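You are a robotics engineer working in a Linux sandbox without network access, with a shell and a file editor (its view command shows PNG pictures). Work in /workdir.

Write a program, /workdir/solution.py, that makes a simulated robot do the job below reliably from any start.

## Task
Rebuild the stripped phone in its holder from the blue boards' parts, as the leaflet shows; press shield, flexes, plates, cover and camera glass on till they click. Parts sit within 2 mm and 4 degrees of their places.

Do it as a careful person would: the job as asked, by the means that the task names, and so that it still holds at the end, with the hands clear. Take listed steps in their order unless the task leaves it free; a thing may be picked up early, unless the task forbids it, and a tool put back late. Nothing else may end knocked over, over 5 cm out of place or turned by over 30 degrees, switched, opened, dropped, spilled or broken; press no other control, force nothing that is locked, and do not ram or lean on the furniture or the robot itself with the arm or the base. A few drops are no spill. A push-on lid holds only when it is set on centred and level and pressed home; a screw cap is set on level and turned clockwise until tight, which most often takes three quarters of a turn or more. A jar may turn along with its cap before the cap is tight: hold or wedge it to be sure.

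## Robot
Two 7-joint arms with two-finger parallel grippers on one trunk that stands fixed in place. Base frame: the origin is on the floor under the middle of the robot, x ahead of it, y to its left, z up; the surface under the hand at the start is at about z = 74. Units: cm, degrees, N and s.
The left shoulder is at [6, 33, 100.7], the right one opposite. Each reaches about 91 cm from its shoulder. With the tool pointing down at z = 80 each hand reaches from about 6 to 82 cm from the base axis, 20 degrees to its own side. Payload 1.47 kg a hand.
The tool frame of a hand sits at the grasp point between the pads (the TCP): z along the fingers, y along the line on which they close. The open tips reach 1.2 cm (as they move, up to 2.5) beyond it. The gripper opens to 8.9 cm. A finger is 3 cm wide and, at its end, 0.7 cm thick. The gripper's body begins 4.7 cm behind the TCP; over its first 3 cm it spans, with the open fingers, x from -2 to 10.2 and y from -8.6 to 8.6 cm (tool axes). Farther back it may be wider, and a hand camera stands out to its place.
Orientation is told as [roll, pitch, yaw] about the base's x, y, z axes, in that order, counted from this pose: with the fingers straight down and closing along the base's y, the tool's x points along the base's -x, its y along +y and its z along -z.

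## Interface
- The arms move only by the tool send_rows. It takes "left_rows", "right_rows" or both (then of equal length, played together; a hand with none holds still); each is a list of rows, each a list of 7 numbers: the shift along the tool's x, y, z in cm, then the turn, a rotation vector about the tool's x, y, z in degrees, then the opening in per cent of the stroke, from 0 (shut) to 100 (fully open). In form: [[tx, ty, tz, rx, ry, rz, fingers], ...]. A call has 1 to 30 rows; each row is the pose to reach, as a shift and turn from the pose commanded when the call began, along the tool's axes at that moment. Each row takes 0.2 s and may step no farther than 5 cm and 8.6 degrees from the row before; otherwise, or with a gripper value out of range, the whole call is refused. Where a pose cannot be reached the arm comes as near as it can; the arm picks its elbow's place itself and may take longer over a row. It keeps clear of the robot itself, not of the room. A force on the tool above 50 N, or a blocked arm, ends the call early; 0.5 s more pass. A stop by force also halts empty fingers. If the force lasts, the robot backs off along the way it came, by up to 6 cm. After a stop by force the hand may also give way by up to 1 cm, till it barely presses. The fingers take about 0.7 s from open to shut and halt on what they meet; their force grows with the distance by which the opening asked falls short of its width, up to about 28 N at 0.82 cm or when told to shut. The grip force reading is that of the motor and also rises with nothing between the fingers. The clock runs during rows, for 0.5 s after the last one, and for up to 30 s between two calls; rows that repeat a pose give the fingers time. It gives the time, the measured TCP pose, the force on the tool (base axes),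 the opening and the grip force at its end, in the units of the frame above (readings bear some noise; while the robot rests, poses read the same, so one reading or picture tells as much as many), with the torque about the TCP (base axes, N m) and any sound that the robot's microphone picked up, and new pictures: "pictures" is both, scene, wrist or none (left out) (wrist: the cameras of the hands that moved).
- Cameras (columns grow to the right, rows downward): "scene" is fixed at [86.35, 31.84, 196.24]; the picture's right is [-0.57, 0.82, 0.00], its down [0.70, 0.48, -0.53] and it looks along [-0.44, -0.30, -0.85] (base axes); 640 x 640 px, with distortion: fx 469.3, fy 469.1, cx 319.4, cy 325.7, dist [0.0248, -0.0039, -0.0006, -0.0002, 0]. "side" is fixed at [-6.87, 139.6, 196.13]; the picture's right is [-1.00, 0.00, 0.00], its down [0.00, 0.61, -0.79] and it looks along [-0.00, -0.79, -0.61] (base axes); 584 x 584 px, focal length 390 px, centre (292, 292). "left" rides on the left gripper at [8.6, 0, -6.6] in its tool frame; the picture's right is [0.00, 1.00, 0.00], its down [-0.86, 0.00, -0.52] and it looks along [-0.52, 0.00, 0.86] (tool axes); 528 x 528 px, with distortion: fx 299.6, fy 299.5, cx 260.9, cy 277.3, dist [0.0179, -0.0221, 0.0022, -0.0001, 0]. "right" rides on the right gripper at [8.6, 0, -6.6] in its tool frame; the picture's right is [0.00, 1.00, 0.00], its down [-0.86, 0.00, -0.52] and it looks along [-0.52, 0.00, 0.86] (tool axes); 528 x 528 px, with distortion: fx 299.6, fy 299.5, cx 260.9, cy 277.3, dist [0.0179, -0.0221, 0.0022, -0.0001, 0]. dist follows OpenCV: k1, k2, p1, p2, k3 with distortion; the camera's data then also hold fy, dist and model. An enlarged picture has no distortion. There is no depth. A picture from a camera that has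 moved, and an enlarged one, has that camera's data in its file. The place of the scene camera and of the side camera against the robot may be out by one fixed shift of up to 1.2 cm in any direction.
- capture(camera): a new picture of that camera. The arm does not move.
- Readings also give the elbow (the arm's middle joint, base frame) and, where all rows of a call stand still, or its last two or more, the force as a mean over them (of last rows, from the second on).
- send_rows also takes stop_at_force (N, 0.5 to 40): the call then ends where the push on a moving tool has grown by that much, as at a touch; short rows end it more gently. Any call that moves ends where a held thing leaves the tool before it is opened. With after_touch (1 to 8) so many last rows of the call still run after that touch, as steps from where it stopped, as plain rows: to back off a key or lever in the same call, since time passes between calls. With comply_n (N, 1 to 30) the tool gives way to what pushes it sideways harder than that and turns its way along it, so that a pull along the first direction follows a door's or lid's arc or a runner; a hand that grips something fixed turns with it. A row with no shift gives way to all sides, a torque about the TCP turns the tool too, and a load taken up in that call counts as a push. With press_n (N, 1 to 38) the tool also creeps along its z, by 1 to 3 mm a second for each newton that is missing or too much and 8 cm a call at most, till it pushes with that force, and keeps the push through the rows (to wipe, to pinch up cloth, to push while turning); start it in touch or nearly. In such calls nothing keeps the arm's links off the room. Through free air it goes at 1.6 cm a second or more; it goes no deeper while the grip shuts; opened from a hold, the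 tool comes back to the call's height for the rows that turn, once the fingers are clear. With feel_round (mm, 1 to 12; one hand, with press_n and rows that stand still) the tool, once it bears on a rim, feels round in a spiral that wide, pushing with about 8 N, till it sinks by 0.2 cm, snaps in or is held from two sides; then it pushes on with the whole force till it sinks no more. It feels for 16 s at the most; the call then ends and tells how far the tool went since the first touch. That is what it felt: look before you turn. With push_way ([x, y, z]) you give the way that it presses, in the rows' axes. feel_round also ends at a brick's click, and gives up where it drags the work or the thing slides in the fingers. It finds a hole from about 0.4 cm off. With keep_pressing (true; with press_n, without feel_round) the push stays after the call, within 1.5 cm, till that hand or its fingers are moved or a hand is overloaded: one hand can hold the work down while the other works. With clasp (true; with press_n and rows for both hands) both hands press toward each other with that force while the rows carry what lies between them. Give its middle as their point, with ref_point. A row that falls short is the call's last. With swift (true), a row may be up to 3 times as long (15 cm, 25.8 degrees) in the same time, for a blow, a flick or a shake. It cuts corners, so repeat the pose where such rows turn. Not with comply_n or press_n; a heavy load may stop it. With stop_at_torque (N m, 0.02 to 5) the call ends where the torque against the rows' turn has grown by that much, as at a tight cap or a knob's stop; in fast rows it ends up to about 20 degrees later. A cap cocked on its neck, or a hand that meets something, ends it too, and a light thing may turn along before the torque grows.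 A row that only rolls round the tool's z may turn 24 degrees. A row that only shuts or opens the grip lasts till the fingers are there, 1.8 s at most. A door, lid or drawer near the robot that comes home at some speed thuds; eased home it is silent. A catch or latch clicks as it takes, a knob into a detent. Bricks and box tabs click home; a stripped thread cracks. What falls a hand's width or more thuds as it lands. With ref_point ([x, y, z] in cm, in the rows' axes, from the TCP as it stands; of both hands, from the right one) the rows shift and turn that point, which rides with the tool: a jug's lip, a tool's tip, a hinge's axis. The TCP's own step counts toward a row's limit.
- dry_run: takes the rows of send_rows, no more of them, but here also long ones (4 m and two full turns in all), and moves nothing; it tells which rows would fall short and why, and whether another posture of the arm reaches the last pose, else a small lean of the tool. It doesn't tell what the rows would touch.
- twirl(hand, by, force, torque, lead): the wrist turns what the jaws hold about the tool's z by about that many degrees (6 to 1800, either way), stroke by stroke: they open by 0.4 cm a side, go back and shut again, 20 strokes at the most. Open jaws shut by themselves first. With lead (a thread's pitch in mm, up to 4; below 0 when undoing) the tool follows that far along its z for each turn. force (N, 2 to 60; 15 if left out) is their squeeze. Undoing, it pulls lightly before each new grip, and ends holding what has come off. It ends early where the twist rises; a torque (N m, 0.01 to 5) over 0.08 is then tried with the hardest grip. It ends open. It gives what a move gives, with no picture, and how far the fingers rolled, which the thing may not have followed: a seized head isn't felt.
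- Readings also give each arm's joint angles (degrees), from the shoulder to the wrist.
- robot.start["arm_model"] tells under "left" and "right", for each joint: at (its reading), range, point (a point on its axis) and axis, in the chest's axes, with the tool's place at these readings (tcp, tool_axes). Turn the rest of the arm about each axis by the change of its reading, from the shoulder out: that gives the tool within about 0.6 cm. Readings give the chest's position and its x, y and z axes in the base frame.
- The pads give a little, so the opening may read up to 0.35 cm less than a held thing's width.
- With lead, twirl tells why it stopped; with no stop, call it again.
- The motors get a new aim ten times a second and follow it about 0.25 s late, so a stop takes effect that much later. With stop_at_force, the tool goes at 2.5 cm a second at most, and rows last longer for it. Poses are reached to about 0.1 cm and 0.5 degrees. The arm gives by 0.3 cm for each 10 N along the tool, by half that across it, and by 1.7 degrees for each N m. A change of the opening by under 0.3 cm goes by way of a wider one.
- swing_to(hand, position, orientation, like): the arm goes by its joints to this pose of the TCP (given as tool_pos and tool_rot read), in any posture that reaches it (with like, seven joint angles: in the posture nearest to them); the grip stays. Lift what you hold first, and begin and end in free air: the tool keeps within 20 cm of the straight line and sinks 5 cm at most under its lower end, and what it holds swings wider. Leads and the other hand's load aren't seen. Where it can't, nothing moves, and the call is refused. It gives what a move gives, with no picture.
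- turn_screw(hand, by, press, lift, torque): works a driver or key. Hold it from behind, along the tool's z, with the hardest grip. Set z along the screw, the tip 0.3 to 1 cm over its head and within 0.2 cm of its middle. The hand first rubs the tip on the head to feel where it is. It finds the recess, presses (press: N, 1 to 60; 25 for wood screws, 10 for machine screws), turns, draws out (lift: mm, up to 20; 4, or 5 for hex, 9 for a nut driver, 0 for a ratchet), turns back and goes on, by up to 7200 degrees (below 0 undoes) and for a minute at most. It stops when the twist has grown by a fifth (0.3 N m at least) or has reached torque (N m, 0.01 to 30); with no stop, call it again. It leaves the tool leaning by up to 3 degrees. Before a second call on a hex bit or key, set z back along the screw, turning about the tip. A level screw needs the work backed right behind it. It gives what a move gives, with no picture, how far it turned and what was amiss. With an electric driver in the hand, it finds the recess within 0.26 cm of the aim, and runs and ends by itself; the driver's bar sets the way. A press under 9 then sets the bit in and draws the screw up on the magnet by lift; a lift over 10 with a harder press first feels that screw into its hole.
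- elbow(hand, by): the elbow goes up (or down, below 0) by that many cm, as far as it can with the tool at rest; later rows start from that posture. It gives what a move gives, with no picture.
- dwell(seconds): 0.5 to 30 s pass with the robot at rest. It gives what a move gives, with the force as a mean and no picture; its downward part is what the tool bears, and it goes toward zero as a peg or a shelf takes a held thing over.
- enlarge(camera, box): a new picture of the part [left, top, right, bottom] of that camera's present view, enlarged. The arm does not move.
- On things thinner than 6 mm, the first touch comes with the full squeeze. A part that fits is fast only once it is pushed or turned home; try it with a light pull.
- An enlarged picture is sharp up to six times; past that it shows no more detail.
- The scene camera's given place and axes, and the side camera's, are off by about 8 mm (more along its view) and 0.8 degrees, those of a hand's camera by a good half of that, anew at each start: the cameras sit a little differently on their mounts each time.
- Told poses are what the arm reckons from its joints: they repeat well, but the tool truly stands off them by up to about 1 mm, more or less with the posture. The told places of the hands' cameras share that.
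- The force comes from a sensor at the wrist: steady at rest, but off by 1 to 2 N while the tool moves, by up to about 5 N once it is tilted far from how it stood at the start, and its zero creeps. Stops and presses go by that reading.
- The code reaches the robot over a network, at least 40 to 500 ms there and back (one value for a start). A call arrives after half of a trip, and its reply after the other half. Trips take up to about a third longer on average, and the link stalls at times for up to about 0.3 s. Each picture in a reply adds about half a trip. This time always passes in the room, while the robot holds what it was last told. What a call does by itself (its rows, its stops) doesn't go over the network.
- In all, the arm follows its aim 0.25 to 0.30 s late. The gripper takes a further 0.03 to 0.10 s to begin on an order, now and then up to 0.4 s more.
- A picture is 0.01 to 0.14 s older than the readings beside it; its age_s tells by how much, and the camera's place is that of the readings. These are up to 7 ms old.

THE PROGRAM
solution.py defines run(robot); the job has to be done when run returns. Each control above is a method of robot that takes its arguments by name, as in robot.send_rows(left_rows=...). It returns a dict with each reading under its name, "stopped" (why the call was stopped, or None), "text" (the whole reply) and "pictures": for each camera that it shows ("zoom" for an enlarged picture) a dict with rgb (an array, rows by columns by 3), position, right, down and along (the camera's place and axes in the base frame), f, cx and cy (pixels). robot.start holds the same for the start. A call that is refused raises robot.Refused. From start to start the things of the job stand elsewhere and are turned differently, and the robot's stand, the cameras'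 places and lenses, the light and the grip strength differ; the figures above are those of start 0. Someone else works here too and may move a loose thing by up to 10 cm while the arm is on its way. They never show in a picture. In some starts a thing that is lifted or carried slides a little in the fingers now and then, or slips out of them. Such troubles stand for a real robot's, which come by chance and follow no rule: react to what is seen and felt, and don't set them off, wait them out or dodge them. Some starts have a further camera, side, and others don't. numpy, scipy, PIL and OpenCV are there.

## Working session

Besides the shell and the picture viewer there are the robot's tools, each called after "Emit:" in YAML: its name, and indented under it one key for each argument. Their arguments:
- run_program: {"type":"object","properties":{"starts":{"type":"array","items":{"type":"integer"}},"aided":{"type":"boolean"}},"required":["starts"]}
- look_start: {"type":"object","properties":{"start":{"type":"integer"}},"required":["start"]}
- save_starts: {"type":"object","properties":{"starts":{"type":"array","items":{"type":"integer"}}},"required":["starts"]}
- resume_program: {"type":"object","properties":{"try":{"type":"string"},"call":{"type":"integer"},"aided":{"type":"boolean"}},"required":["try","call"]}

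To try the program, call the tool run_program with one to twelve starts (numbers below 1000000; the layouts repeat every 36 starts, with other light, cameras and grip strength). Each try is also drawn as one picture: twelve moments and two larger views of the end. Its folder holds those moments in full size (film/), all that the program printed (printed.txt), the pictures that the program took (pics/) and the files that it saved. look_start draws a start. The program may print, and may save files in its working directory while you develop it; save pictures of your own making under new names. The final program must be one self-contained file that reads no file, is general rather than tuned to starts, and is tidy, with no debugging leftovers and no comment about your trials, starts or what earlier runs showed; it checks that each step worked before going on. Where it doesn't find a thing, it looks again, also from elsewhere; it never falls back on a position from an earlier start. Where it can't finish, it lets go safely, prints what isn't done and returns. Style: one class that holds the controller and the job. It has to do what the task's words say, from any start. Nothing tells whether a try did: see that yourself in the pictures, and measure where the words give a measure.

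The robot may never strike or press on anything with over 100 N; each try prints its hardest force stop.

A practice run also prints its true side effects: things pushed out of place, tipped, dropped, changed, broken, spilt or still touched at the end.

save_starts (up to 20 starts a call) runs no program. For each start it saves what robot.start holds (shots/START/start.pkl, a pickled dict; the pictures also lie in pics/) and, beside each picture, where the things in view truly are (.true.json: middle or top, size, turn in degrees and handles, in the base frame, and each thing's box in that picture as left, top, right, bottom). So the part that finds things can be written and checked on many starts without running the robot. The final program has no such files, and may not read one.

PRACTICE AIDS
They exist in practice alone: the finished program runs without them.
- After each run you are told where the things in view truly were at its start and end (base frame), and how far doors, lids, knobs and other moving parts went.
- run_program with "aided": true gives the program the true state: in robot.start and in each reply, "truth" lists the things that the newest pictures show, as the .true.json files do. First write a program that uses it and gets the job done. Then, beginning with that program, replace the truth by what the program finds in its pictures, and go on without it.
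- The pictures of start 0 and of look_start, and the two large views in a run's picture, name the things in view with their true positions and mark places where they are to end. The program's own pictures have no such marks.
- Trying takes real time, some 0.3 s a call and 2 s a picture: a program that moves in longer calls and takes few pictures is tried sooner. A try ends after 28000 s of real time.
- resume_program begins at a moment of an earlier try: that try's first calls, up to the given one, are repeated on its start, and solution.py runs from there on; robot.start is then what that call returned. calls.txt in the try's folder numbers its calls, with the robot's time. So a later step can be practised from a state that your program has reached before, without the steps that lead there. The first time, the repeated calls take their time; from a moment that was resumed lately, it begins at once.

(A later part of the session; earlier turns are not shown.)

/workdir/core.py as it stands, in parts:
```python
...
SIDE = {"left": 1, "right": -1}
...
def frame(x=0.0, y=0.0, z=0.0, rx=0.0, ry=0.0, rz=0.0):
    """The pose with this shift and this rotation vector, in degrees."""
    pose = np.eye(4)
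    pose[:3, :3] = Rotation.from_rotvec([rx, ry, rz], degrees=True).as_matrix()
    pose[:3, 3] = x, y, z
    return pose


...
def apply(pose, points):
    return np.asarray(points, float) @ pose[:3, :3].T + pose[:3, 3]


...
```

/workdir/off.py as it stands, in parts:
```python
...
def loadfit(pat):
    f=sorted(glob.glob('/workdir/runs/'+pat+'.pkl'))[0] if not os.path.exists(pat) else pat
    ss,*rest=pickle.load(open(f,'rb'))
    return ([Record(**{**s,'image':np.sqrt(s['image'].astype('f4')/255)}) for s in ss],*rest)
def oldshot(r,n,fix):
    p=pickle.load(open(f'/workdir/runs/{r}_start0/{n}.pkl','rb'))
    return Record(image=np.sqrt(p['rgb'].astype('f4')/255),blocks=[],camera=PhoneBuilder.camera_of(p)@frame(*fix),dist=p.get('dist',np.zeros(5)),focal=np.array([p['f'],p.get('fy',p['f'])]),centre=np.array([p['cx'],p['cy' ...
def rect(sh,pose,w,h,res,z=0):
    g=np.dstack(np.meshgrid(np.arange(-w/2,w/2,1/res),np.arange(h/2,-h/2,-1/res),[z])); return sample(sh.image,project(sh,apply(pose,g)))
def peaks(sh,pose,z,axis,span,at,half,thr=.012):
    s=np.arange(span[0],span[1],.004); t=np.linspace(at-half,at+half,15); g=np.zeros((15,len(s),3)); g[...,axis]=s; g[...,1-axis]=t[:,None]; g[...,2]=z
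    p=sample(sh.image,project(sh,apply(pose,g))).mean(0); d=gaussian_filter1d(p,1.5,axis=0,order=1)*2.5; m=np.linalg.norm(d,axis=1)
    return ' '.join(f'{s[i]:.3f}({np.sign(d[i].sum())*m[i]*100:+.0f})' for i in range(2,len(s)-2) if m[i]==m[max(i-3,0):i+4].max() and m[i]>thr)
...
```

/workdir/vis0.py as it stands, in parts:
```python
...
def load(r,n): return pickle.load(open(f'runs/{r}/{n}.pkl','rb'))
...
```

```bash
cd /workdir; cat > tmp/m.py <<'E'
exec(open('/workdir/off.py').read())
FIX={h:np.load(f'tmp/fix_{h}.npy')[:6] for h in SIDE}
P=frame(74.59,-1.49,75.65,rz=-90.05); ims=[]
for r,n,c in (('006','phone0_0',(-6,2)),('006','phone0_2',(6,-2)),('008','ph0_obz',(-6,2)),('008','ph2_obz',(-6,-2)),('008','ph0_obz',(6,2)),('008','ph2_obz',(6,-2))):
    sh=oldshot(r,n,FIX['right']); print(n,apply(np.linalg.inv(P),sh.camera[:3,3]))
    im=rect(sh,P@frame(*c),4,4,150); ims.append(np.clip((im-.1)*1.6,0,1)*255)
cv2.imwrite('tmp/a.png',np.vstack([np.hstack(ims[:3]),np.hstack(ims[3:])]).astype('u1')[...,::-1])
for f in ('f033','f023'):
    (sh,),*_,pose,q=loadfit('012*/'+f+'*'); print(apply(np.linalg.inv(pose),sh.camera[:3,3]))
    print(peaks(sh,pose,.1,1,(2.4,4.3),-4.3,.2,.004)); print(peaks(sh,pose,.1,1,(-4.3,-2.4),-5.2,.2,.004)); print(peaks(sh,pose,.1,0,(-8.4,-6.2),-1.1,.2,.004))
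E
python3 tmp/m.py
```

```text
phone0_0 [-4.231 -0.617 14.474]
phone0_2 [-4.241 -0.617 14.474]
ph0_obz [  4.765 -17.864   9.16 ]
ph2_obz [ -5.235 -17.843   9.17 ]
ph0_obz [  4.765 -17.864   9.16 ]
ph2_obz [ -5.235 -17.843   9.17 ]
[-3.639  3.012 15.193]
2.436(-20) 2.472(-15) 2.504(+12) 2.596(+21) 2.736(-19) 2.852(-6) 2.952(-12) 2.980(+14) 3.056(-6) 3.156(-1) 3.184(+1) 3.376(+0) 3.452(+11) 3.524(+1) 3.676(+1) 4.112(-9) 4.176(+4) 4.248(+1) 4.284(+1)

-7.460(+1) -7.432(-1) -7.400(+1) -7.364(+2) -7.344(-1) -7.320(+2) -7.296(-1) -7.268(+1) -7.244(-1) -7.216(+2) -7.184(+2) -7.144(+2) -7.112(-1) -7.092(+1) -7.032(+1) -7.008(-1) -6.976(-0) -6.940(-1) -6.924(+1) -6.904(-1) -6.888(+1) -6.852(+1) -6.828(-1) -6.772(-1) -6.744(+1) -6.672(-1) -6.640(+2) -6.576(-4) -6.544(+3) -6.480(+5) -6.420(+2) -6.360(+1) -6.324(+0) -6.296(-1) -6.236(-1) -6.212(-1)
[-5.502 -1.15  15.19 ]

-4.144(-3) -4.084(+5) -4.028(+1) -3.988(+1) -3.940(+1) -3.908(+1) -3.836(+1) -3.796(+0) -3.744(-0) -3.672(-0) -3.632(-0) -3.592(-1) -3.532(-1) -3.460(-10) -3.400(-0) -3.056(-17) -3.032(+22) -2.976(-14) -2.952(+12) -2.872(+5) -2.760(-6) -2.736(+14) -2.708(-3) -2.648(-1) -2.624(+4) -2.560(+0)
-8.072(+6) -7.808(-0) -7.780(-1) -7.684(-0) -7.636(-0) -7.556(-1) -7.440(-0) -7.328(-0) -7.224(-7) -6.824(-8) -6.792(+10) -6.756(-1) -6.712(+5) -6.676(-0) -6.580(+14) -6.456(+2) -6.380(+1) -6.236(-1) -6.212(+1)
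```

View /workdir/tmp/a.png

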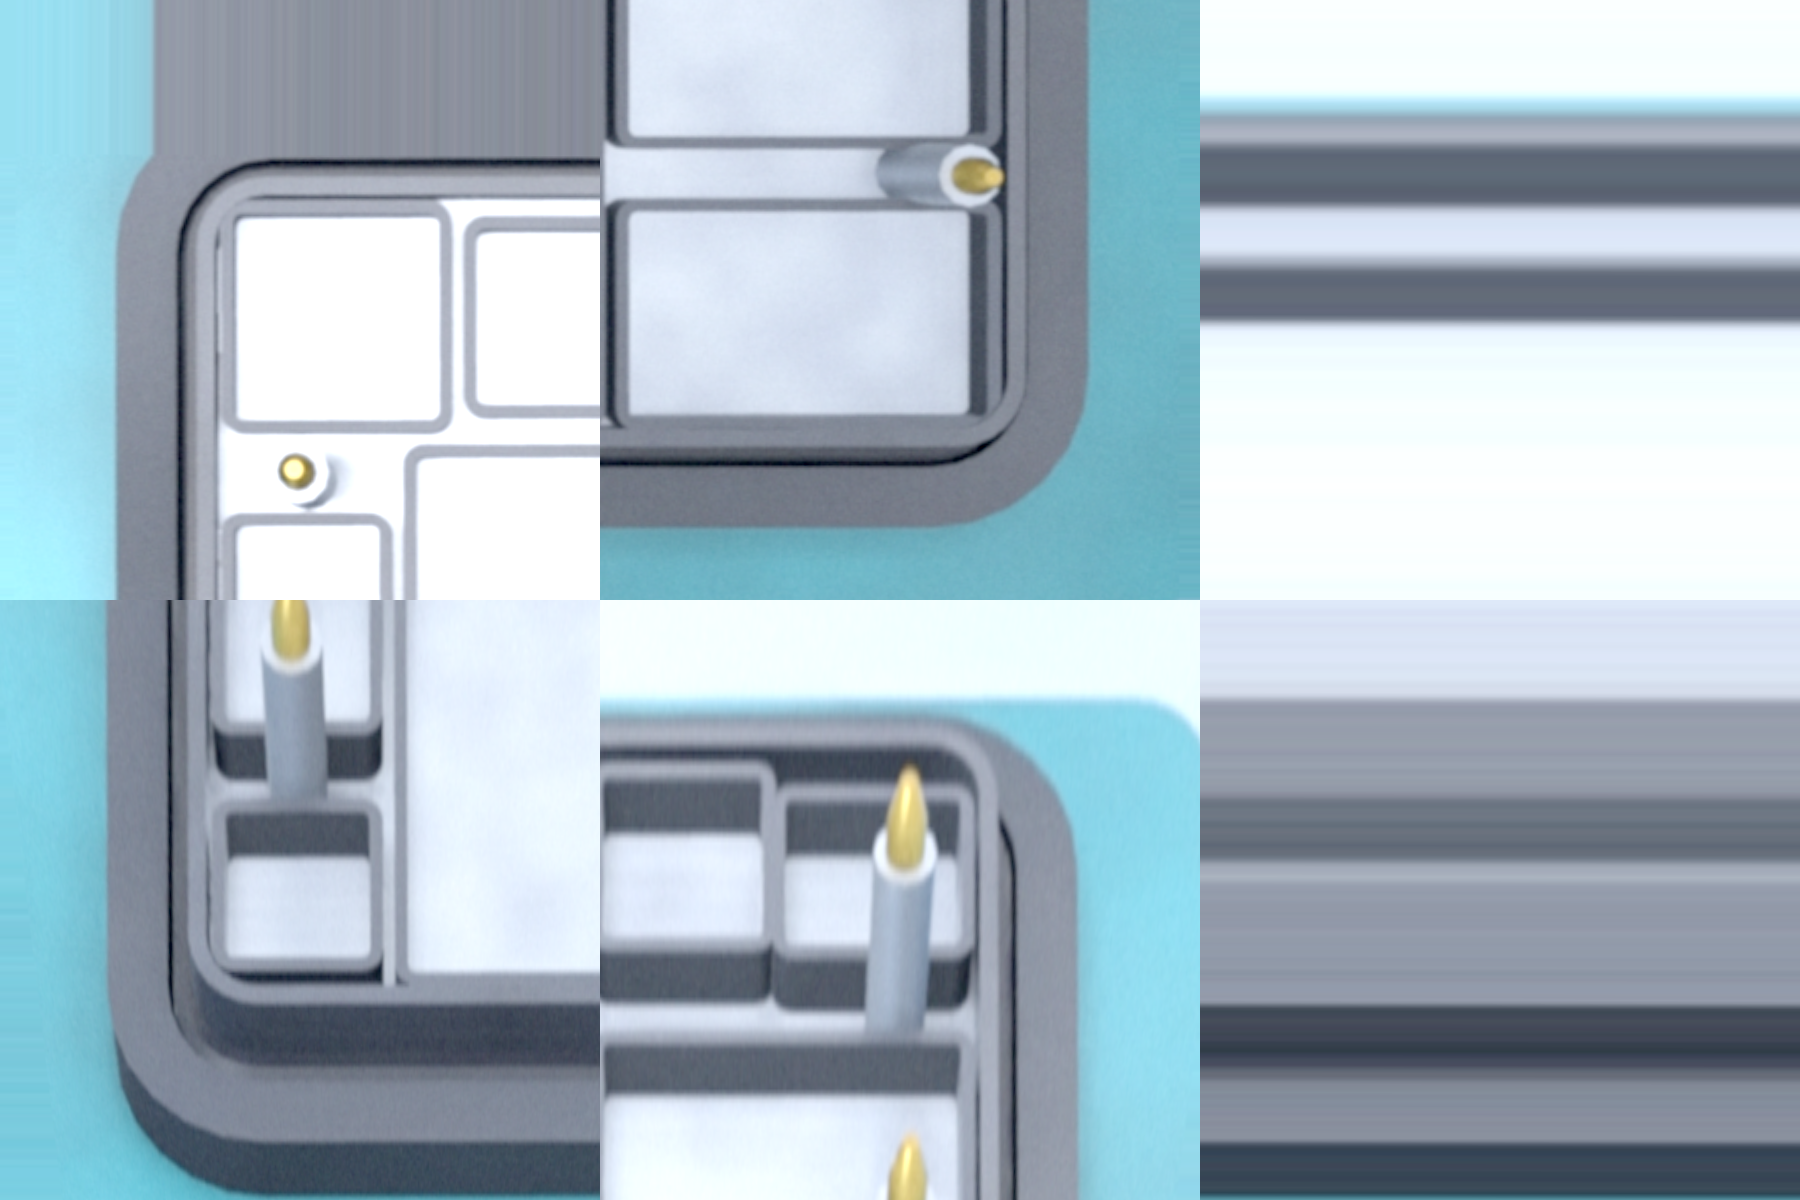

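```bash
cd /workdir && cat core.py
```

```text
"""Rebuilds a stripped phone in its holder from the parts on the two blue boards.

Each hand leans 45 degrees outward and grips with the low corner of its pads, which
puts its camera right above the part. Parts, phone and fingers are measured by fitting
their outlines to enlarged pictures; heights are taken by touch.

Poses are 4 x 4 matrices in cm. A thing's own axes: u along the phone toward its dock,
v across it toward the cameras' side, w up.
"""
from types import SimpleNamespace as Record

import cv2
import numpy as np
from scipy.ndimage import gaussian_filter1d, maximum_filter, maximum_filter1d
from scipy.spatial.transform import Rotation

SIDE = {"left": 1, "right": -1}
STROKE = 8.88
LEAN = 45
TABLE = 74.0
BOARD_THICKNESS = 0.5
PEDESTAL = 0.8
FLOOR_HEIGHT = 1.65

# A shape is (u, v, length, breadth, corner radius, bottom, top); the first is the body.
# home: place on the board. seat: what the part rests on, and where.
# grip: (u, v, w) of the pads' corner. width: what lies between the pads.
# drop: how far above its seat the part is let go. clicks: where it is pressed.
PARTS = {
    "main board": dict(
        hand="left", home=(-3.0, -4.0), seat=("phone", -3.85, -0.8, 0), pocket=True,
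        shapes=[(0, 0, 2.7, 3.6, 0.06, 0, 0.15), (-0.5, 0, 1.2, 1.6, 0.04, 0.15, 0.3),
                (0.95, 1.1, 0.64, 1.04, 0.15, 0.15, 0.3), (0.95, -1.1, 0.64, 1.04, 0.15, 0.15, 0.3)],
        grip=(0, 0.45, 0.04), width=2.7, drop=0.12),
    "dock board": dict(
        hand="right", home=(-6.6, -11.4), seat=("phone", 5.25, 0, 0), pocket=True,
        shapes=[(0, 0, 2.3, 1.6, 0.06, 0, 0.14), (-0.76, 0.3, 0.64, 1.04, 0.15, 0.14, 0.28),
                (0.77, 0, 0.74, 0.86, 0.15, 0.14, 0.45)],
        grip=(0, 0, 0.04), width=2.3, drop=0.19),
    "front camera": dict(
        hand="left", home=(0.0, -11.5), seat=("phone", -5.95, -2.05, 0), pocket=True,
        shapes=[(0, 0, 0.9, 0.9, 0.06, 0, 0.5), (0, 0, 0.7, 0.7, 0, 0.5, 0.5)],
        grip=(0, 0, 0.24), width=0.9, drop=0.03),
    "ear speaker": dict(
        hand="left", home=(-4.2, -11.5), seat=("phone", -5.95, -0.2, 0), pocket=True,
        shapes=[(0, 0, 0.9, 1.5, 0.06, 0, 0.45)],
        grip=(0, 0.3, 0.24), width=0.9, drop=0.03),
    "wide camera": dict(
        hand="left", home=(4.2, -7.6), seat=("phone", -4.25, 1.95, 0), pocket=True,
        shapes=[(0, 0, 1.1, 1.1, 0.06, 0, 0.6), (0, 0, 0.8, 0.8, 0.4, 0.6, 0.75)],
        grip=(0, 0, 0.24), width=1.1, drop=0.03),
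    "main camera": dict(
        hand="left", home=(4.2, -11.5), seat=("phone", -5.75, 1.95, 0), pocket=True,
        shapes=[(0, 0, 1.3, 1.3, 0.06, 0, 0.6), (0, 0, 1.0, 1.0, 0.5, 0.6, 0.75)],
        grip=(0, -0.48, 0.48), width=1.3, drop=0.2),
    "coin motor": dict(
        hand="right", home=(3.2, -11.4), seat=("phone", 4.61, 2.05, 0), pocket=True,
        shapes=[(0, 0, 0.98, 0.98, 0.49, 0, 0.4), (0, 0, 0.72, 0.72, 0.36, 0.4, 0.4)],
        grip=(0, 0, 0.16), width=0.98, drop=0.03),
    "headphone jack": dict(
        hand="right", home=(7.2, -11.4), seat=("phone", 5.87, 1.95, 0), pocket=True,
        shapes=[(0, 0, 1.1, 0.9, 0.06, 0, 0.5)],
        grip=(0, 0, 0.34), width=1.1, drop=0.09),
    "speaker box": dict(
        hand="right", home=(-1.2, -11.4), seat=("phone", 5.25, -2.0, 0), pocket=True,
        shapes=[(0, 0, 2.3, 1.3, 0.06, 0, 0.5)],
        grip=(0, 0, 0.24), width=2.3, drop=0.03),
    "battery": dict(
        hand="right", home=(-5.2, -5.4), seat=("phone", 0.8, -0.35, 0), pocket=True,
        shapes=[(0, 0, 6.0, 4.6, 0.1, 0, 0.45)],
        grip=(0, -0.2, 0.17), width=6.0, drop=0.03),
    "chip shield": dict(
        hand="left", home=(3.0, -3.2), seat=("main board", -0.5, 0, 0.3),
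        shapes=[(0, 0, 1.46, 1.86, 0.1, -0.15, 0.12)],
        grip=(0, 0.35, 0.0), width=1.46, drop=0.18, clicks=[(0, 0)]),
    "charging coil": dict(
        hand="right", home=(5.0, -6.1), seat=("battery", 0.85, -0.93, 0.45),
        shapes=[(0, 0, 3.4, 2.3, 0.3, 0, 0.1)],
        grip=(0, 0, -0.04), width=3.4, drop=0.08),
    "battery flex": dict(
        hand="right", home=(5.6, -1.1), seat=("main board", 1.82, -1.1, 0.45),
        shapes=[(0, 0, 2.2, 0.85, 0.1, 0, 0.1), (0.8, 0, 0.42, 0.62, 0.1, 0.1, 0.1)],
        grip=(0, 0, -0.02), width=2.2, drop=0.12, clicks=[(-0.87, 0)]),
    "long flex": dict(
        hand="right", home=(-4.0, 0.3), seat=("main board", 4.65, 1.1, 0.45),
        shapes=[(0, 0, 7.85, 0.85, 0.1, 0, 0.1)],
        grip=(0, 0, -0.06), width=7.85, drop=0.12, clicks=[(-3.7, 0), (3.7, 0)]),
    "dock plate": dict(
        hand="left", home=(3.6, 4.0), seat=("phone", 5.3, 0, 0.62),
        shapes=[(0, 0, 2.4, 5.3, 0.25, 0, 0.16), (0.7, 1.14, 0.32, 0.32, 0.16, 0.16, 0.16),
                (0.7, -1.07, 0.32, 0.32, 0.16, 0.16, 0.16)],
        grip=(0, 0, -0.02), width=2.4, drop=0.05, clicks=[(0.6, 0)]),
    "board plate": dict(
        hand="left", home=(-2.2, 3.0), seat=("phone", -4.45, -0.65, 0.62),
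        shapes=[(0, 0, 4.1, 3.9, 0.25, 0, 0.16), (-1.5, 1.62, 0.32, 0.32, 0.16, 0.16, 0.16),
                (-1.5, -0.53, 0.32, 0.32, 0.16, 0.16, 0.16)],
        grip=(0, 0, -0.02), width=4.1, drop=0.05, clicks=[(-1.4, 0.5)]),
    "back cover": dict(
        hand="right", home=(0.0, 8.5), seat=("phone", 0, 0, 0),
        shapes=[(0, 0, 13.6, 6.0, 0.6, 0, 0.93), (-4.98, 1.92, 2.96, 1.47, 0.2, 0.93, 0.93)],
        grip=(-6.63, 1.85, 0.45), width=0.34, drop=0.33, clicks=[(0, 0)]),
    "camera glass": dict(
        hand="left", home=(0.0, 10.55), seat=("back cover", -5.0, 1.95, 0.8),
        shapes=[(0, 0, 3.28, 1.78, 0.3, 0.13, 0.34)],
        grip=(0, 0, 0.15), width=3.28, drop=0.08, clicks=[(0, 0)]),
}
BOARDS = {"left": (0, 0, 12.8, 27.8, 0.6, 0, 0), "right": (0, 0, 18.8, 27.8, 0.6, 0, 0)}
HOLDER = (0, 0, 16.5, 8.3, 0.6, -0.28, -0.28)
BEZEL = (0, 0, 14.47, 6.88, 1.0, -0.28, 0)
RIM = (0, 0, 13.11, 5.49, 0.6, 0, 0.22)
RIB_HEIGHT = 0.15
POCKET_PLAY = 0.06


def frame(x=0.0, y=0.0, z=0.0, rx=0.0, ry=0.0, rz=0.0):
    """The pose with this shift and this rotation vector, in degrees."""
    pose = np.eye(4)
    pose[:3, :3] = Rotation.from_rotvec([rx, ry, rz], degrees=True).as_matrix()
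    pose[:3, 3] = x, y, z
    return pose


def between(start, end):
    """The shift and rotation vector that lead from start to end, in start's axes."""
    step = np.linalg.inv(start) @ end
    return np.r_[step[:3, 3], Rotation.from_matrix(step[:3, :3]).as_rotvec(degrees=True)]


def apply(pose, points):
    return np.asarray(points, float) @ pose[:3, :3].T + pose[:3, 3]


def yaw_of(pose):
    return np.degrees(np.arctan2(pose[1, 0], pose[0, 0]))


def level(pose, height=None):
    """The same place and heading without tilt, at another height if one is given."""
    return frame(*pose[:2, 3], pose[2, 3] if height is None else height, rz=yaw_of(pose))


def finger_length(gap):
    """How far the tips reach beyond the TCP; the fingers swing on an arc."""
    return np.sqrt(30.25 - (gap / 2 - 0.894) ** 2) - 2.99


def corner(gap, lean=LEAN):
    """The level frame midway between the pads' low corners, in the tool's frame."""
    c, s = np.cos(np.radians(lean)), np.sin(np.radians(lean))
    return np.array([[0, c, s, -1.5], [1, 0, 0, 0], [0, s, -c, finger_length(gap)], [0, 0, 0, 1]])


def tool_for(place, gap, lean=LEAN):
    return place @ np.linalg.inv(corner(gap, lean))


def outline(shapes, inward=False, walls=False, sign=0, spacing=0.15):
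    """Edge points as rows: place, normal, tangent, depth of the wall below, sign of contrast."""
    rows = []
    for u, v, length, breadth, radius, bottom, top in shapes:
        half = np.array([length, breadth]) / 2 - radius
        marks = []
        for angle in np.arange(4) * np.pi / 2:
            normal = np.round([np.cos(angle), np.sin(angle)])
            along = np.array([-normal[1], normal[0]])
            run = abs(along) @ half - 0.04
            if run > 0:
                for t in np.linspace(-run, run, max(int(2 * run / spacing), 8)):
                    marks.append((normal * (half + radius) + t * along, normal))
            if radius > 0.155:
                for turn in angle + np.radians([9, 27, 45, 63, 81]):
                    ray = np.array([np.cos(turn), np.sin(turn)])
                    marks.append(((normal + along) * half + radius * ray, ray))
        for point, normal in marks:
            normal = -normal if inward else normal
            rows.append([u + point[0], v + point[1], top, *normal, 0, -normal[1], normal[0], 0,
                         (top - bottom) * walls, sign])
    return np.array(rows)


def finger_outline(gap):
    """The fingers' edges that the hand camera sees against the table, in the tool's frame."""
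    length, rows = finger_length(gap), []
    c, s = np.cos(np.radians(38.5)), np.sin(np.radians(38.5))
    for side in (-1, 1):
        face, inward = side * (gap / 2 + 0.013), (0, -side, 0)
        rows += [(x, face, length - 0.089, *inward, 1, 0, 0) for x in np.linspace(-1.1, 1.1, 16)]
        rows += [(-1.49, face, length - z, *inward, 0, 0, 1) for z in np.linspace(0.5, 3.0, 16)]
        rows += [(1.142 + 0.4 * c, face + side * y, length - 0.348 + 0.4 * s, c, 0, s, 0, 1, 0)
                 for y in np.linspace(0.2, 0.45, 8)]
        rows += [(1.542, face + side * 0.667, length - z, 0, side, 0, 0, 0, 1) for z in np.linspace(0.5, 1.3, 6)]
    return np.c_[rows, np.zeros(len(rows)), np.ones(len(rows))]


def moved(pose, edges):
    out = edges.copy()
    out[:, 0:3] = apply(pose, edges[:, 0:3])
    out[:, 3:6] = edges[:, 3:6] @ pose[:3, :3].T
    out[:, 6:9] = edges[:, 6:9] @ pose[:3, :3].T
    return out


def block(pose, shape, margin=0.0):
    """A shape as a box that hides what lies behind it: its middle's pose and half sizes."""
    u, v, length, breadth, _, bottom, top = shape
    return pose @ frame(u, v, (bottom + top) / 2), np.array([length / 2 + margin, breadth / 2 + margin, (top - bottom) / 2])


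def hidden(points, eye, blocks):
    """Which points cannot be seen from the eye."""
    out = np.zeros(points.shape[:-1], bool)
    for pose, half in blocks:
        inverse = np.linalg.inv(pose)
        start = apply(inverse, points)
        way = apply(inverse, eye) - start + 1e-9
        a, b = (-half - start) / way, (half - start) / way
        out |= np.minimum(a, b).max(-1).clip(0) < np.maximum(a, b).min(-1).clip(None, 1)
    return out


def project(shot, points):
    local = apply(np.linalg.inv(shot.camera), points)
    x, y = (local[..., :2] / local[..., 2:].clip(0.1)).clip(-1.5, 1.5).T
    k1, k2, p1, p2, k3 = shot.dist
    r = x * x + y * y
    gain = 1 + r * (k1 + r * (k2 + r * k3))
    warped = np.array([x * gain + 2 * p1 * x * y + p2 * (r + 2 * x * x), y * gain + p1 * (r + 2 * y * y) + 2 * p2 * x * y])
    return warped.T * shot.focal + shot.centre


def in_view(shot, pixels, margin=4):
    return ((pixels > margin) & (pixels < np.array(shot.image.shape[1::-1]) - 1 - margin)).all(-1)


def sample(image, pixels):
    pixels = pixels.astype(np.float32)
    return cv2.remap(image, pixels[..., 0], pixels[..., 1], cv2.INTER_LINEAR, borderMode=cv2.BORDER_REPLICATE)


def sight(shot, edges, pose, blocks):
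    """Where a model's visible edges fall in a picture, and how they move with its pose."""
    eye = shot.camera[:3, 3]
    points, normals = edges[:, 0:3].copy(), edges[:, 3:6]
    facing = ((apply(np.linalg.inv(pose), eye) - points) * normals).sum(1) > 0
    points[:, 2] -= facing * edges[:, 9]
    seen = in_view(shot, project(shot, apply(pose, points)))
    seen &= ~hidden(apply(pose, points + 0.04 * normals + [0, 0, 0.01]), eye, [*shot.blocks, *blocks])
    points, edges = points[seen], edges[seen]
    pixels = project(shot, apply(pose, points))
    along = project(shot, apply(pose, points + 0.01 * edges[:, 6:9])) - pixels
    along /= np.linalg.norm(along, axis=1, keepdims=True)
    across = along[:, ::-1] * [-1, 1]
    across *= np.sign(((project(shot, apply(pose, points + 0.01 * edges[:, 3:6])) - pixels) * across).sum(1))[:, None]
    slopes = np.stack([((project(shot, apply(pose @ frame(*step), points)) - pixels) * across).sum(1) / 1e-3
                       for step in 1e-3 * np.eye(6)], 1)
    return Record(shot=shot, pixels=pixels, along=along, across=across, slopes=slopes, sign=edges[:, 10], index=np.flatnonzero(seen))


def contrast(view, reach):
    """Edge strength at every half pixel along each edge point's normal, reach pixels to either side."""
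    offsets = np.arange(-2 * reach - 8, 2 * reach + 9) / 2
    line = view.pixels[:, None] + offsets[:, None] * view.across[:, None]
    profile = sum(sample(view.shot.image, line + k * view.along[:, None]) for k in (-3, -1.5, 0, 1.5, 3)) / 5
    slope = 2 * gaussian_filter1d(profile, 2, axis=1, order=1)[:, 8:-8]
    signed = (view.sign[:, None] * slope.sum(2) / 1.7).clip(0)
    return np.where(view.sign[:, None] == 0, np.linalg.norm(slope, axis=2), signed)


def fit(shots, edges, guess, reach, spread, blocks=()):
    """Fits an edge model's pose to pictures; returns it with the share of edges that were found.

    reach: how far to search in up to three of the six freedoms. spread: how far each may be off.
    """
    pose, reach, spread = guess, np.array(reach, float), np.array(spread, float)
    axes, free = np.flatnonzero(reach), np.flatnonzero(spread)

    def views():
        return [view for view in (sight(shot, edges, pose, blocks) for shot in shots) if len(view.pixels) > 5]

    for _ in range(2 if len(axes) else 0):
        seen = views()
        if not seen:
            return guess, 0.0
        slopes = np.vstack([view.slopes[:, axes] for view in seen])
        travel = abs(slopes).max(0) * reach[axes]
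        counts = np.ceil(travel / 0.8).clip(1, 12).astype(int)
        steps = reach[axes] / counts
        grid = np.stack(np.meshgrid(*[np.arange(-n, n + 1) * s for n, s in zip(counts, steps)])).reshape(len(axes), -1)
        span = int(travel.sum()) + 2
        strength = np.vstack([contrast(view, span) for view in seen])
        strength = maximum_filter1d(strength / (strength + 0.03), 2 * int((travel / counts).max()) + 1, axis=1)
        cells = np.rint(2 * (slopes @ grid + span)).astype(int)
        change = np.zeros(6)
        change[axes] = grid[:, np.take_along_axis(strength, cells, 1).sum(0).argmax()]
        pose = pose @ frame(*change)
        reach[axes] = np.minimum(3 * steps, reach[axes])

    for span in (4, 3, 3, 2, 2):
        seen = views()
        if not seen:
            return guess, 0.0
        slopes = np.vstack([view.slopes[:, free] for view in seen])
        strength = np.vstack([contrast(view, 12) for view in seen])
        offsets = np.arange(-24, 25) / 2
        peaks = (strength >= np.roll(strength, 1, 1)) & (strength > np.roll(strength, -1, 1)) & (abs(offsets) <= span)
        best = (peaks * strength * np.exp(-(offsets / span) ** 2)).argmax(1).clip(1, 47)
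        before, peak, after = (strength[np.arange(len(best)), best + k] for k in (-1, 0, 1))
        gaps = offsets[best] + 0.25 * (before - after) / (before - 2 * peak + after - 1e-9)
< truncated lines 310-328 >
...[0.0])) + middle
    field, count = np.zeros(ground.shape[:2], complex), np.zeros(ground.shape[:2])
    for shot in shots:
        pixels = project(shot, ground)
        seen = in_view(shot, pixels) & ~hidden(ground, shot.camera[:3, 3], shot.blocks)
        blur = 0.5 * shot.focal[0] / (shot.camera[2, 3] - middle[2]) / scale
        image = sample(cv2.GaussianBlur(shot.image, (0, 0), blur), pixels)
        twice = ((cv2.Sobel(image, -1, 1, 0) + 1j * cv2.Sobel(image, -1, 0, 1)) ** 2).sum(2) / 64
        size = np.sqrt(abs(twice)) + 1e-9
        field += seen * twice / (size * (size + 0.02))
        count += seen
    field = (field / count.clip(1)).astype(np.complex64)
    radius = int(np.linalg.norm(edges[:, :2], axis=1).max() * scale) + 4
    scores = []
    for yaw in yaws:
        turned = moved(frame(rz=yaw), edges)
        cells = np.rint(turned[:, :2] * scale).astype(int) + radius
        kernel = np.zeros((2 * radius + 1,) * 2, np.complex64)
        np.add.at(kernel, (cells[:, 1], cells[:, 0]), (turned[:, 3] + 1j * turned[:, 4]) ** 2 / len(edges))
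        scores.append(sum(cv2.filter2D(f(field).copy(), -1, f(kernel).copy(), borderType=cv2.BORDER_CONSTANT)
                          for f in (np.real, np.imag)))
    score, turn = np.max(scores, 0), np.argmax(scores, 0)
    cells = np.argwhere(score == maximum_filter(score, scale + 1))
    cells = sorted(map(tuple, cells), key=lambda cell: -score[cell])[:30]
    return [(float(score[cell]), frame(*ground[cell], rz=yaws[turn[cell]])) for cell in cells]


class PhoneBuilder:
    """Moves the arms, measures with the hand cameras and does the job."""

    def __init__(self, robot):
        self.robot = robot
        self.reading = robot.start
        self.parts = {name: Record(**{"name": name, "pocket": False, "clicks": (), "pose": None, **entry})
                      for name, entry in PARTS.items()}
        self.aim = {hand: self.tool(hand) for hand in SIDE}
        self.opening = dict.fromkeys(SIDE, STROKE)
        self.mount = {hand: np.linalg.inv(self.tool(hand)) @ self.camera_of(robot.start["pictures"][hand]) for hand in SIDE}
        self.phone = {}
        self.floor = {}
        self.board = {}
        self.fitted = {"phone": np.eye(4)}
        self.active = None

    # Arms

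    def tool(self, hand):
        pose = frame(*self.reading[hand + "_tool_pos"])
        turn = Rotation.from_euler("xyz", self.reading[hand + "_tool_rot"], degrees=True)
        pose[:3, :3] = turn.as_matrix() @ np.diag([-1, 1, -1])
        return pose

    def gap(self, hand):
        return self.reading[hand + "_finger_gap"]

    def tip(self, hand):
        return self.tool(hand) @ corner(self.gap(hand))

    def move(self, hand, *legs, **options):
        """Runs legs of (tool pose, opening in cm, cm a row); tells whether the last pose was reached."""
        path, here = [], self.aim[hand]
        for target, opening, pace in legs:
            way = between(here, target)
            count = int(max(1, np.ceil(np.linalg.norm(way[:3]) / pace - 1e-6), np.ceil(np.linalg.norm(way[3:]) / 8)))
            path += [(here @ frame(*(way * k / count)), opening) for k in range(1, count + 1)]
            here = target
        for first in range(0, len(path), 30):
            chunk = path[first:first + 30]
            rows = [[*between(self.aim[hand], pose).tolist(), float(np.clip(100 * opening / STROKE, 0, 100))]
                    for pose, opening in chunk]
            self.reading = self.robot.send_rows(**{hand + "_rows": rows}, **options)
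            self.aim[hand], self.opening[hand] = chunk[-1]
            if self.reading["stopped"] or "out of reach" in self.reading["text"]:
                self.aim[hand] = self.tool(hand)
                return False
        return True

    def settle(self, hand, target, tolerance=0.015):
        """Comes down on a pose again and again until the arm stands on it sideways."""
        for attempt in range(6):
            self.move(hand, (frame(z=0.2) @ target, self.opening[hand], 1), (target, self.opening[hand], 1))
            error = between(target, self.tool(hand))
            self.aim[hand] = target @ frame(*(0.7 * error))
            if np.linalg.norm((self.tool(hand) - target)[:2, 3]) < tolerance * (1 + attempt / 4):
                return

    def touch(self, hand, expected, leeway):
        """Lowers the fingers gently on a surface about expected high; returns its height or None."""
        opening, tip = self.opening[hand], self.aim[hand] @ corner(self.gap(hand))
        near, beyond = (tool_for(level(tip, expected + d), self.gap(hand)) for d in (leeway, -leeway))
        if self.move(hand, (near, opening, 0.5), (beyond, opening, 0.1), stop_at_force=2):
            return None
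        return self.tip(hand)[2, 3]

    def swing(self, hand, target):
        turn = Rotation.from_matrix(target[:3, :3] @ np.diag([-1, 1, -1])).as_euler("xyz", degrees=True)
        self.reading = self.robot.swing_to(hand=hand, position=target[:3, 3].tolist(), orientation=turn.tolist(),
                                           like=[15, 10, 0, 120, -30, 25, 40])
        self.aim[hand] = target

    def park(self, hand):
        opening = self.opening[hand]
        rest = tool_for(frame(52, 30 * SIDE[hand], TABLE + 16, rz=-90), opening, 31)
        self.move(hand, (frame(z=3) @ self.aim[hand], opening, 4), (rest, opening, 4.9))

    def use(self, hand):
        """Takes the other hand out of the way."""
        if self.active not in (None, hand):
            self.park(self.active)
        self.active = hand

    # Cameras

    @staticmethod
    def camera_of(picture):
        pose = frame(*picture["position"])
        pose[:3, :3] = Rotation.from_matrix(np.stack([picture[k] for k in ("right", "down", "along")], 1)).as_matrix()
        return pose

    def shot(self, hand, picture):
        tool, gap = self.tool(hand), self.gap(hand)
        length = finger_length(gap)
        blocks = [(tool @ frame(0, side * (gap / 2 + y), length - z), np.array(half)) for side in (-1, 1)
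                  for y, z, half in ((0.34, 2.95, (1.58, 0.39, 3.0)), (0.9, 3.5, (0.95, 0.5, 3.0)), (0.9, 6.5, (1.9, 1.9, 2.3)))]
        return Record(image=np.sqrt(picture["rgb"].astype(np.float32) / 255), tool=tool, blocks=blocks,
                      camera=tool @ self.mount[hand], dist=picture.get("dist", np.zeros(5)),
                      focal=np.array([picture["f"], picture.get("fy", picture["f"])]),
                      centre=np.array([picture["cx"], picture["cy"]]))

    def capture(self, hand):
        return self.shot(hand, self.robot.capture(camera=hand)["pictures"][hand])

    def look(self, hand, point, size):
        """An enlarged picture that shows a square of this size around a point."""
        lens = self.robot.start["pictures"][hand]
        x, y, z = apply(np.linalg.inv(self.tool(hand) @ self.mount[hand]), point)
        width = lens["rgb"].shape[0]
        side = int(np.clip(size * lens["f"] / z, width / 6, width))
        left, top = (int(np.clip(c + lens["f"] * t / z - side / 2, 0, width - side)) for c, t in ((lens["cx"], x), (lens["cy"], y)))
        reply = self.robot.enlarge(camera=hand, box=[left, top, left + side, top + side])
        return self.shot(hand, reply["pictures"]["zoom"])

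    def calibrate(self, hand):
        """Finds how the camera sits on its mount from the fingers' outline."""
        shot = self.look(hand, apply(self.tool(hand), [0, 0, 1.2]), self.gap(hand) + 4)
        shot.blocks = []
        edges = moved(np.linalg.inv(self.mount[hand]), finger_outline(self.gap(hand)))
        pose, quality = fit([shot], edges, shot.camera, (1, 1, 1, 0, 0, 0), (0.5, 0.5, 0.5, 0.1, 0.1, 0.4))
        self.mount[hand] = self.mount[hand] @ np.linalg.inv(pose) @ shot.camera
        return quality > 0.6

    def board_outline(self, hand):
        edges = [outline([BOARDS[hand]], spacing=0.4)]
        edges += [moved(frame(*part.home, PEDESTAL), outline(part.shapes[:1], spacing=0.4))
                  for part in self.parts.values() if part.hand == hand]
        return np.vstack(edges)

    def phone_outline(self):
        """The edges of the phone as far as it is built, and the boxes that hide some of them."""
        pockets = [(*part.seat[1:3], part.shapes[0][2] + POCKET_PLAY, part.shapes[0][3] + POCKET_PLAY, 0.1, 0, RIB_HEIGHT)
                   for part in self.parts.values() if part.pocket and part.name not in self.fitted]
        edges = np.vstack([outline([BEZEL], walls=True, sign=1), outline([HOLDER], spacing=0.4)]
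                          + [outline([pocket], inward=True, walls=True, sign=1) for pocket in pockets])
        length, breadth = RIM[2:4]
        walls = [(s * (length / 2 + 0.1), 0, 0.2, breadth, 0, 0, RIM[6]) for s in (-1, 1)]
        walls += [(0, s * (breadth / 2 + 0.1), length, 0.2, 0, 0, RIM[6]) for s in (-1, 1)]
        boxes = [block(np.eye(4), wall) for wall in walls]
        boxes += [block(pose, self.parts[name].shapes[0], 0.04) for name, pose in self.fitted.items() if name != "phone"]
        return edges, boxes

    def measure_phone(self, hand, shot, blocks=(), reach=0.15, spread=(0.1, 0.1, 0.03, 0.02, 0.02, 0.3)):
        edges, boxes = self.phone_outline()
        guess = self.phone[hand]
        boxes = [(guess @ pose, half) for pose, half in boxes]
        pose, quality = fit([shot], edges, guess, (reach, reach, 0, 0, 0, 6 * reach), spread, [*boxes, *blocks])
        if quality > 0.5:
            self.phone[hand] = pose
        return quality > 0.5

    # The job

    def survey(self, hand):
        """Calibrates a hand's camera and finds its board and the phone."""
        self.swing(hand, tool_for(frame(60, 18 * SIDE[hand], TABLE + 21, rz=-90), 5, 31))
        self.move(hand, (self.aim[hand], 6, 1))
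        self.calibrate(hand)
        shot = self.capture(hand)
        yaws = np.arange(-136, -43, 2)
        edges = self.board_outline(hand)
        _, pose = search([shot], edges, [68, 18 * SIDE[hand], TABLE + 0.8], 36, yaws, 4)[0]
        pose = level(pose, TABLE + BOARD_THICKNESS)
        self.board[hand], _ = fit([shot], edges, pose, (0.6, 0.6, 0, 0, 0, 2), (1, 1, 0, 0, 0, 3))
        edges = self.phone_outline()[0]
        _, pose = search([shot], edges, [72, 5, TABLE + FLOOR_HEIGHT], 25, yaws, 6)[0]
        self.phone[hand], _ = fit([shot], edges, pose, (0.4, 0.4, 0, 0, 0, 2), (1, 1, 0, 0, 0, 3))
        for part in self.parts.values():
            if part.hand == hand:
                part.pose = self.board[hand] @ frame(*part.home, PEDESTAL)

    def study_phone(self, hand):
        """Measures the phone from close by and takes the height of its floor by touch."""
        self.use(hand)
        above = level(self.phone[hand]) @ frame(0.8, -0.3, 2)
        self.move(hand, (tool_for(frame(z=4) @ above, 1), 1, 4.9), (tool_for(above, 1), 1, 2))
        shot = self.look(hand, self.phone[hand][:3, 3], 18)
        self.measure_phone(hand, shot, reach=0.4, spread=(0.5, 0.5, 0.3, 0.5, 0.5, 2))
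        self.floor[hand] = self.touch(hand, self.phone[hand][2, 3], 0.3)
        self.move(hand, (tool_for(above, 1), 1, 2))

    def seat_of(self, part):
        """The part's place in the phone's frame."""
        return self.fitted[part.seat[0]] @ frame(*part.seat[1:])

    def travel(self, hand, target, opening, pace=4.9):
        """Goes over to a tool pose that is clear of everything, by way of the greater height."""
        here = self.aim[hand]
        self.move(hand, (frame(z=max(target[2, 3] - here[2, 3], 0)) @ here, opening, 2),
                  (frame(z=0.6) @ target, opening, pace), (target, opening, 0.3))

    def pick(self, part):
        """Measures a part where it lies and lifts it; returns its pose in the tool's frame."""
        hand, width = part.hand, part.width
        wide = min(width + 0.8, STROKE)
        self.travel(hand, tool_for(level(part.pose @ frame(*part.grip), TABLE + 3.3), width), wide)
        size = max(part.shapes[0][2:4]) + 2
        shot = self.look(hand, part.pose[:3, 3], size)
        part.pose, quality = fit([shot], outline(part.shapes), part.pose, (0.5, 0.5, 0, 0, 0, 4), (1, 1, 0, 0, 0, 5))
        grip = part.pose @ frame(*part.grip)
        self.move(hand, (tool_for(level(grip, TABLE + 3.0), width), wide, 1))
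        ground = self.touch(hand, part.pose[2, 3] - PEDESTAL, 0.2)
        part.pose = level(part.pose, ground + PEDESTAL)
        target = tool_for(part.pose @ frame(*part.grip), width)
        squeeze = width - 0.3
        self.move(hand, (frame(z=-0.25) @ target, wide, 1), (target, wide, 1), (target, wide, 1))
        self.move(hand, (target, squeeze, 1))
        held = np.linalg.inv(self.tool(hand)) @ part.pose
        self.move(hand, (frame(z=0.6) @ target, squeeze, 0.3), (frame(z=1.8) @ target, squeeze, 1))
        return held

    def place(self, part, held):
        hand, squeeze = part.hand, self.opening[part.hand]

        def tool_at(height):
            seat = self.seat_of(part)
            return level(self.phone[hand] @ seat, self.floor[hand] + seat[2, 3] + height) @ np.linalg.inv(held)

        self.travel(hand, tool_at(1.0 - part.shapes[0][5] - 0.8 * self.seat_of(part)[2, 3]), squeeze, 3)
        middle = (self.tool(hand) @ held)[:3, 3]
        shot = self.look(hand, middle, max(max(part.shapes[0][2:4]) + 3.5, 7))
        pose, quality = fit([shot], outline(part.shapes), shot.tool @ held, (0.2, 0.3, 0, 0, 0, 3), (0.1, 0.3, 0, 0, 0, 2))
        held = np.linalg.inv(shot.tool) @ pose
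        self.measure_phone(hand, shot, [block(pose, part.shapes[0], 0.05)])
        self.settle(hand, tool_at(part.drop + 0.2))
        target = tool_at(part.drop)
        self.move(hand, (target, squeeze, 1))
        ajar = part.width + 0.15
        self.move(hand, (target, ajar, 1))
        self.move(hand, (frame(z=1.2) @ target, ajar, 0.6), (frame(z=1.6) @ target, min(ajar + 2, STROKE), 1))

    def inspect(self, part):
        hand = part.hand
        seat = self.seat_of(part)
        shot = self.look(hand, (self.phone[hand] @ seat)[:3, 3], max(max(part.shapes[0][2:4]) + 3.5, 7))
        pose, quality = fit([shot], outline(part.shapes), self.phone[hand] @ seat, (0.2, 0.2, 0, 0, 0, 3), (0.2, 0.2, 0.1, 0, 0, 3))
        self.fitted[part.name] = np.linalg.inv(self.phone[hand]) @ pose
        self.measure_phone(hand, shot)
        self.fitted[part.name] = level(np.linalg.inv(self.phone[hand]) @ pose, seat[2, 3])
        return between(self.phone[hand] @ seat, pose)

    def fit_part(self, part):
        self.use(part.hand)
        self.place(part, self.pick(part))
        self.inspect(part)

    def prepare(self):
        for hand in SIDE:
            self.survey(hand)
        self.active = "left"
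        for hand in ("right", "left"):
            self.study_phone(hand)

    def work(self):
        self.prepare()
        for part in self.parts.values():
            self.fit_part(part)


def run(robot):
    PhoneBuilder(robot).work()
```

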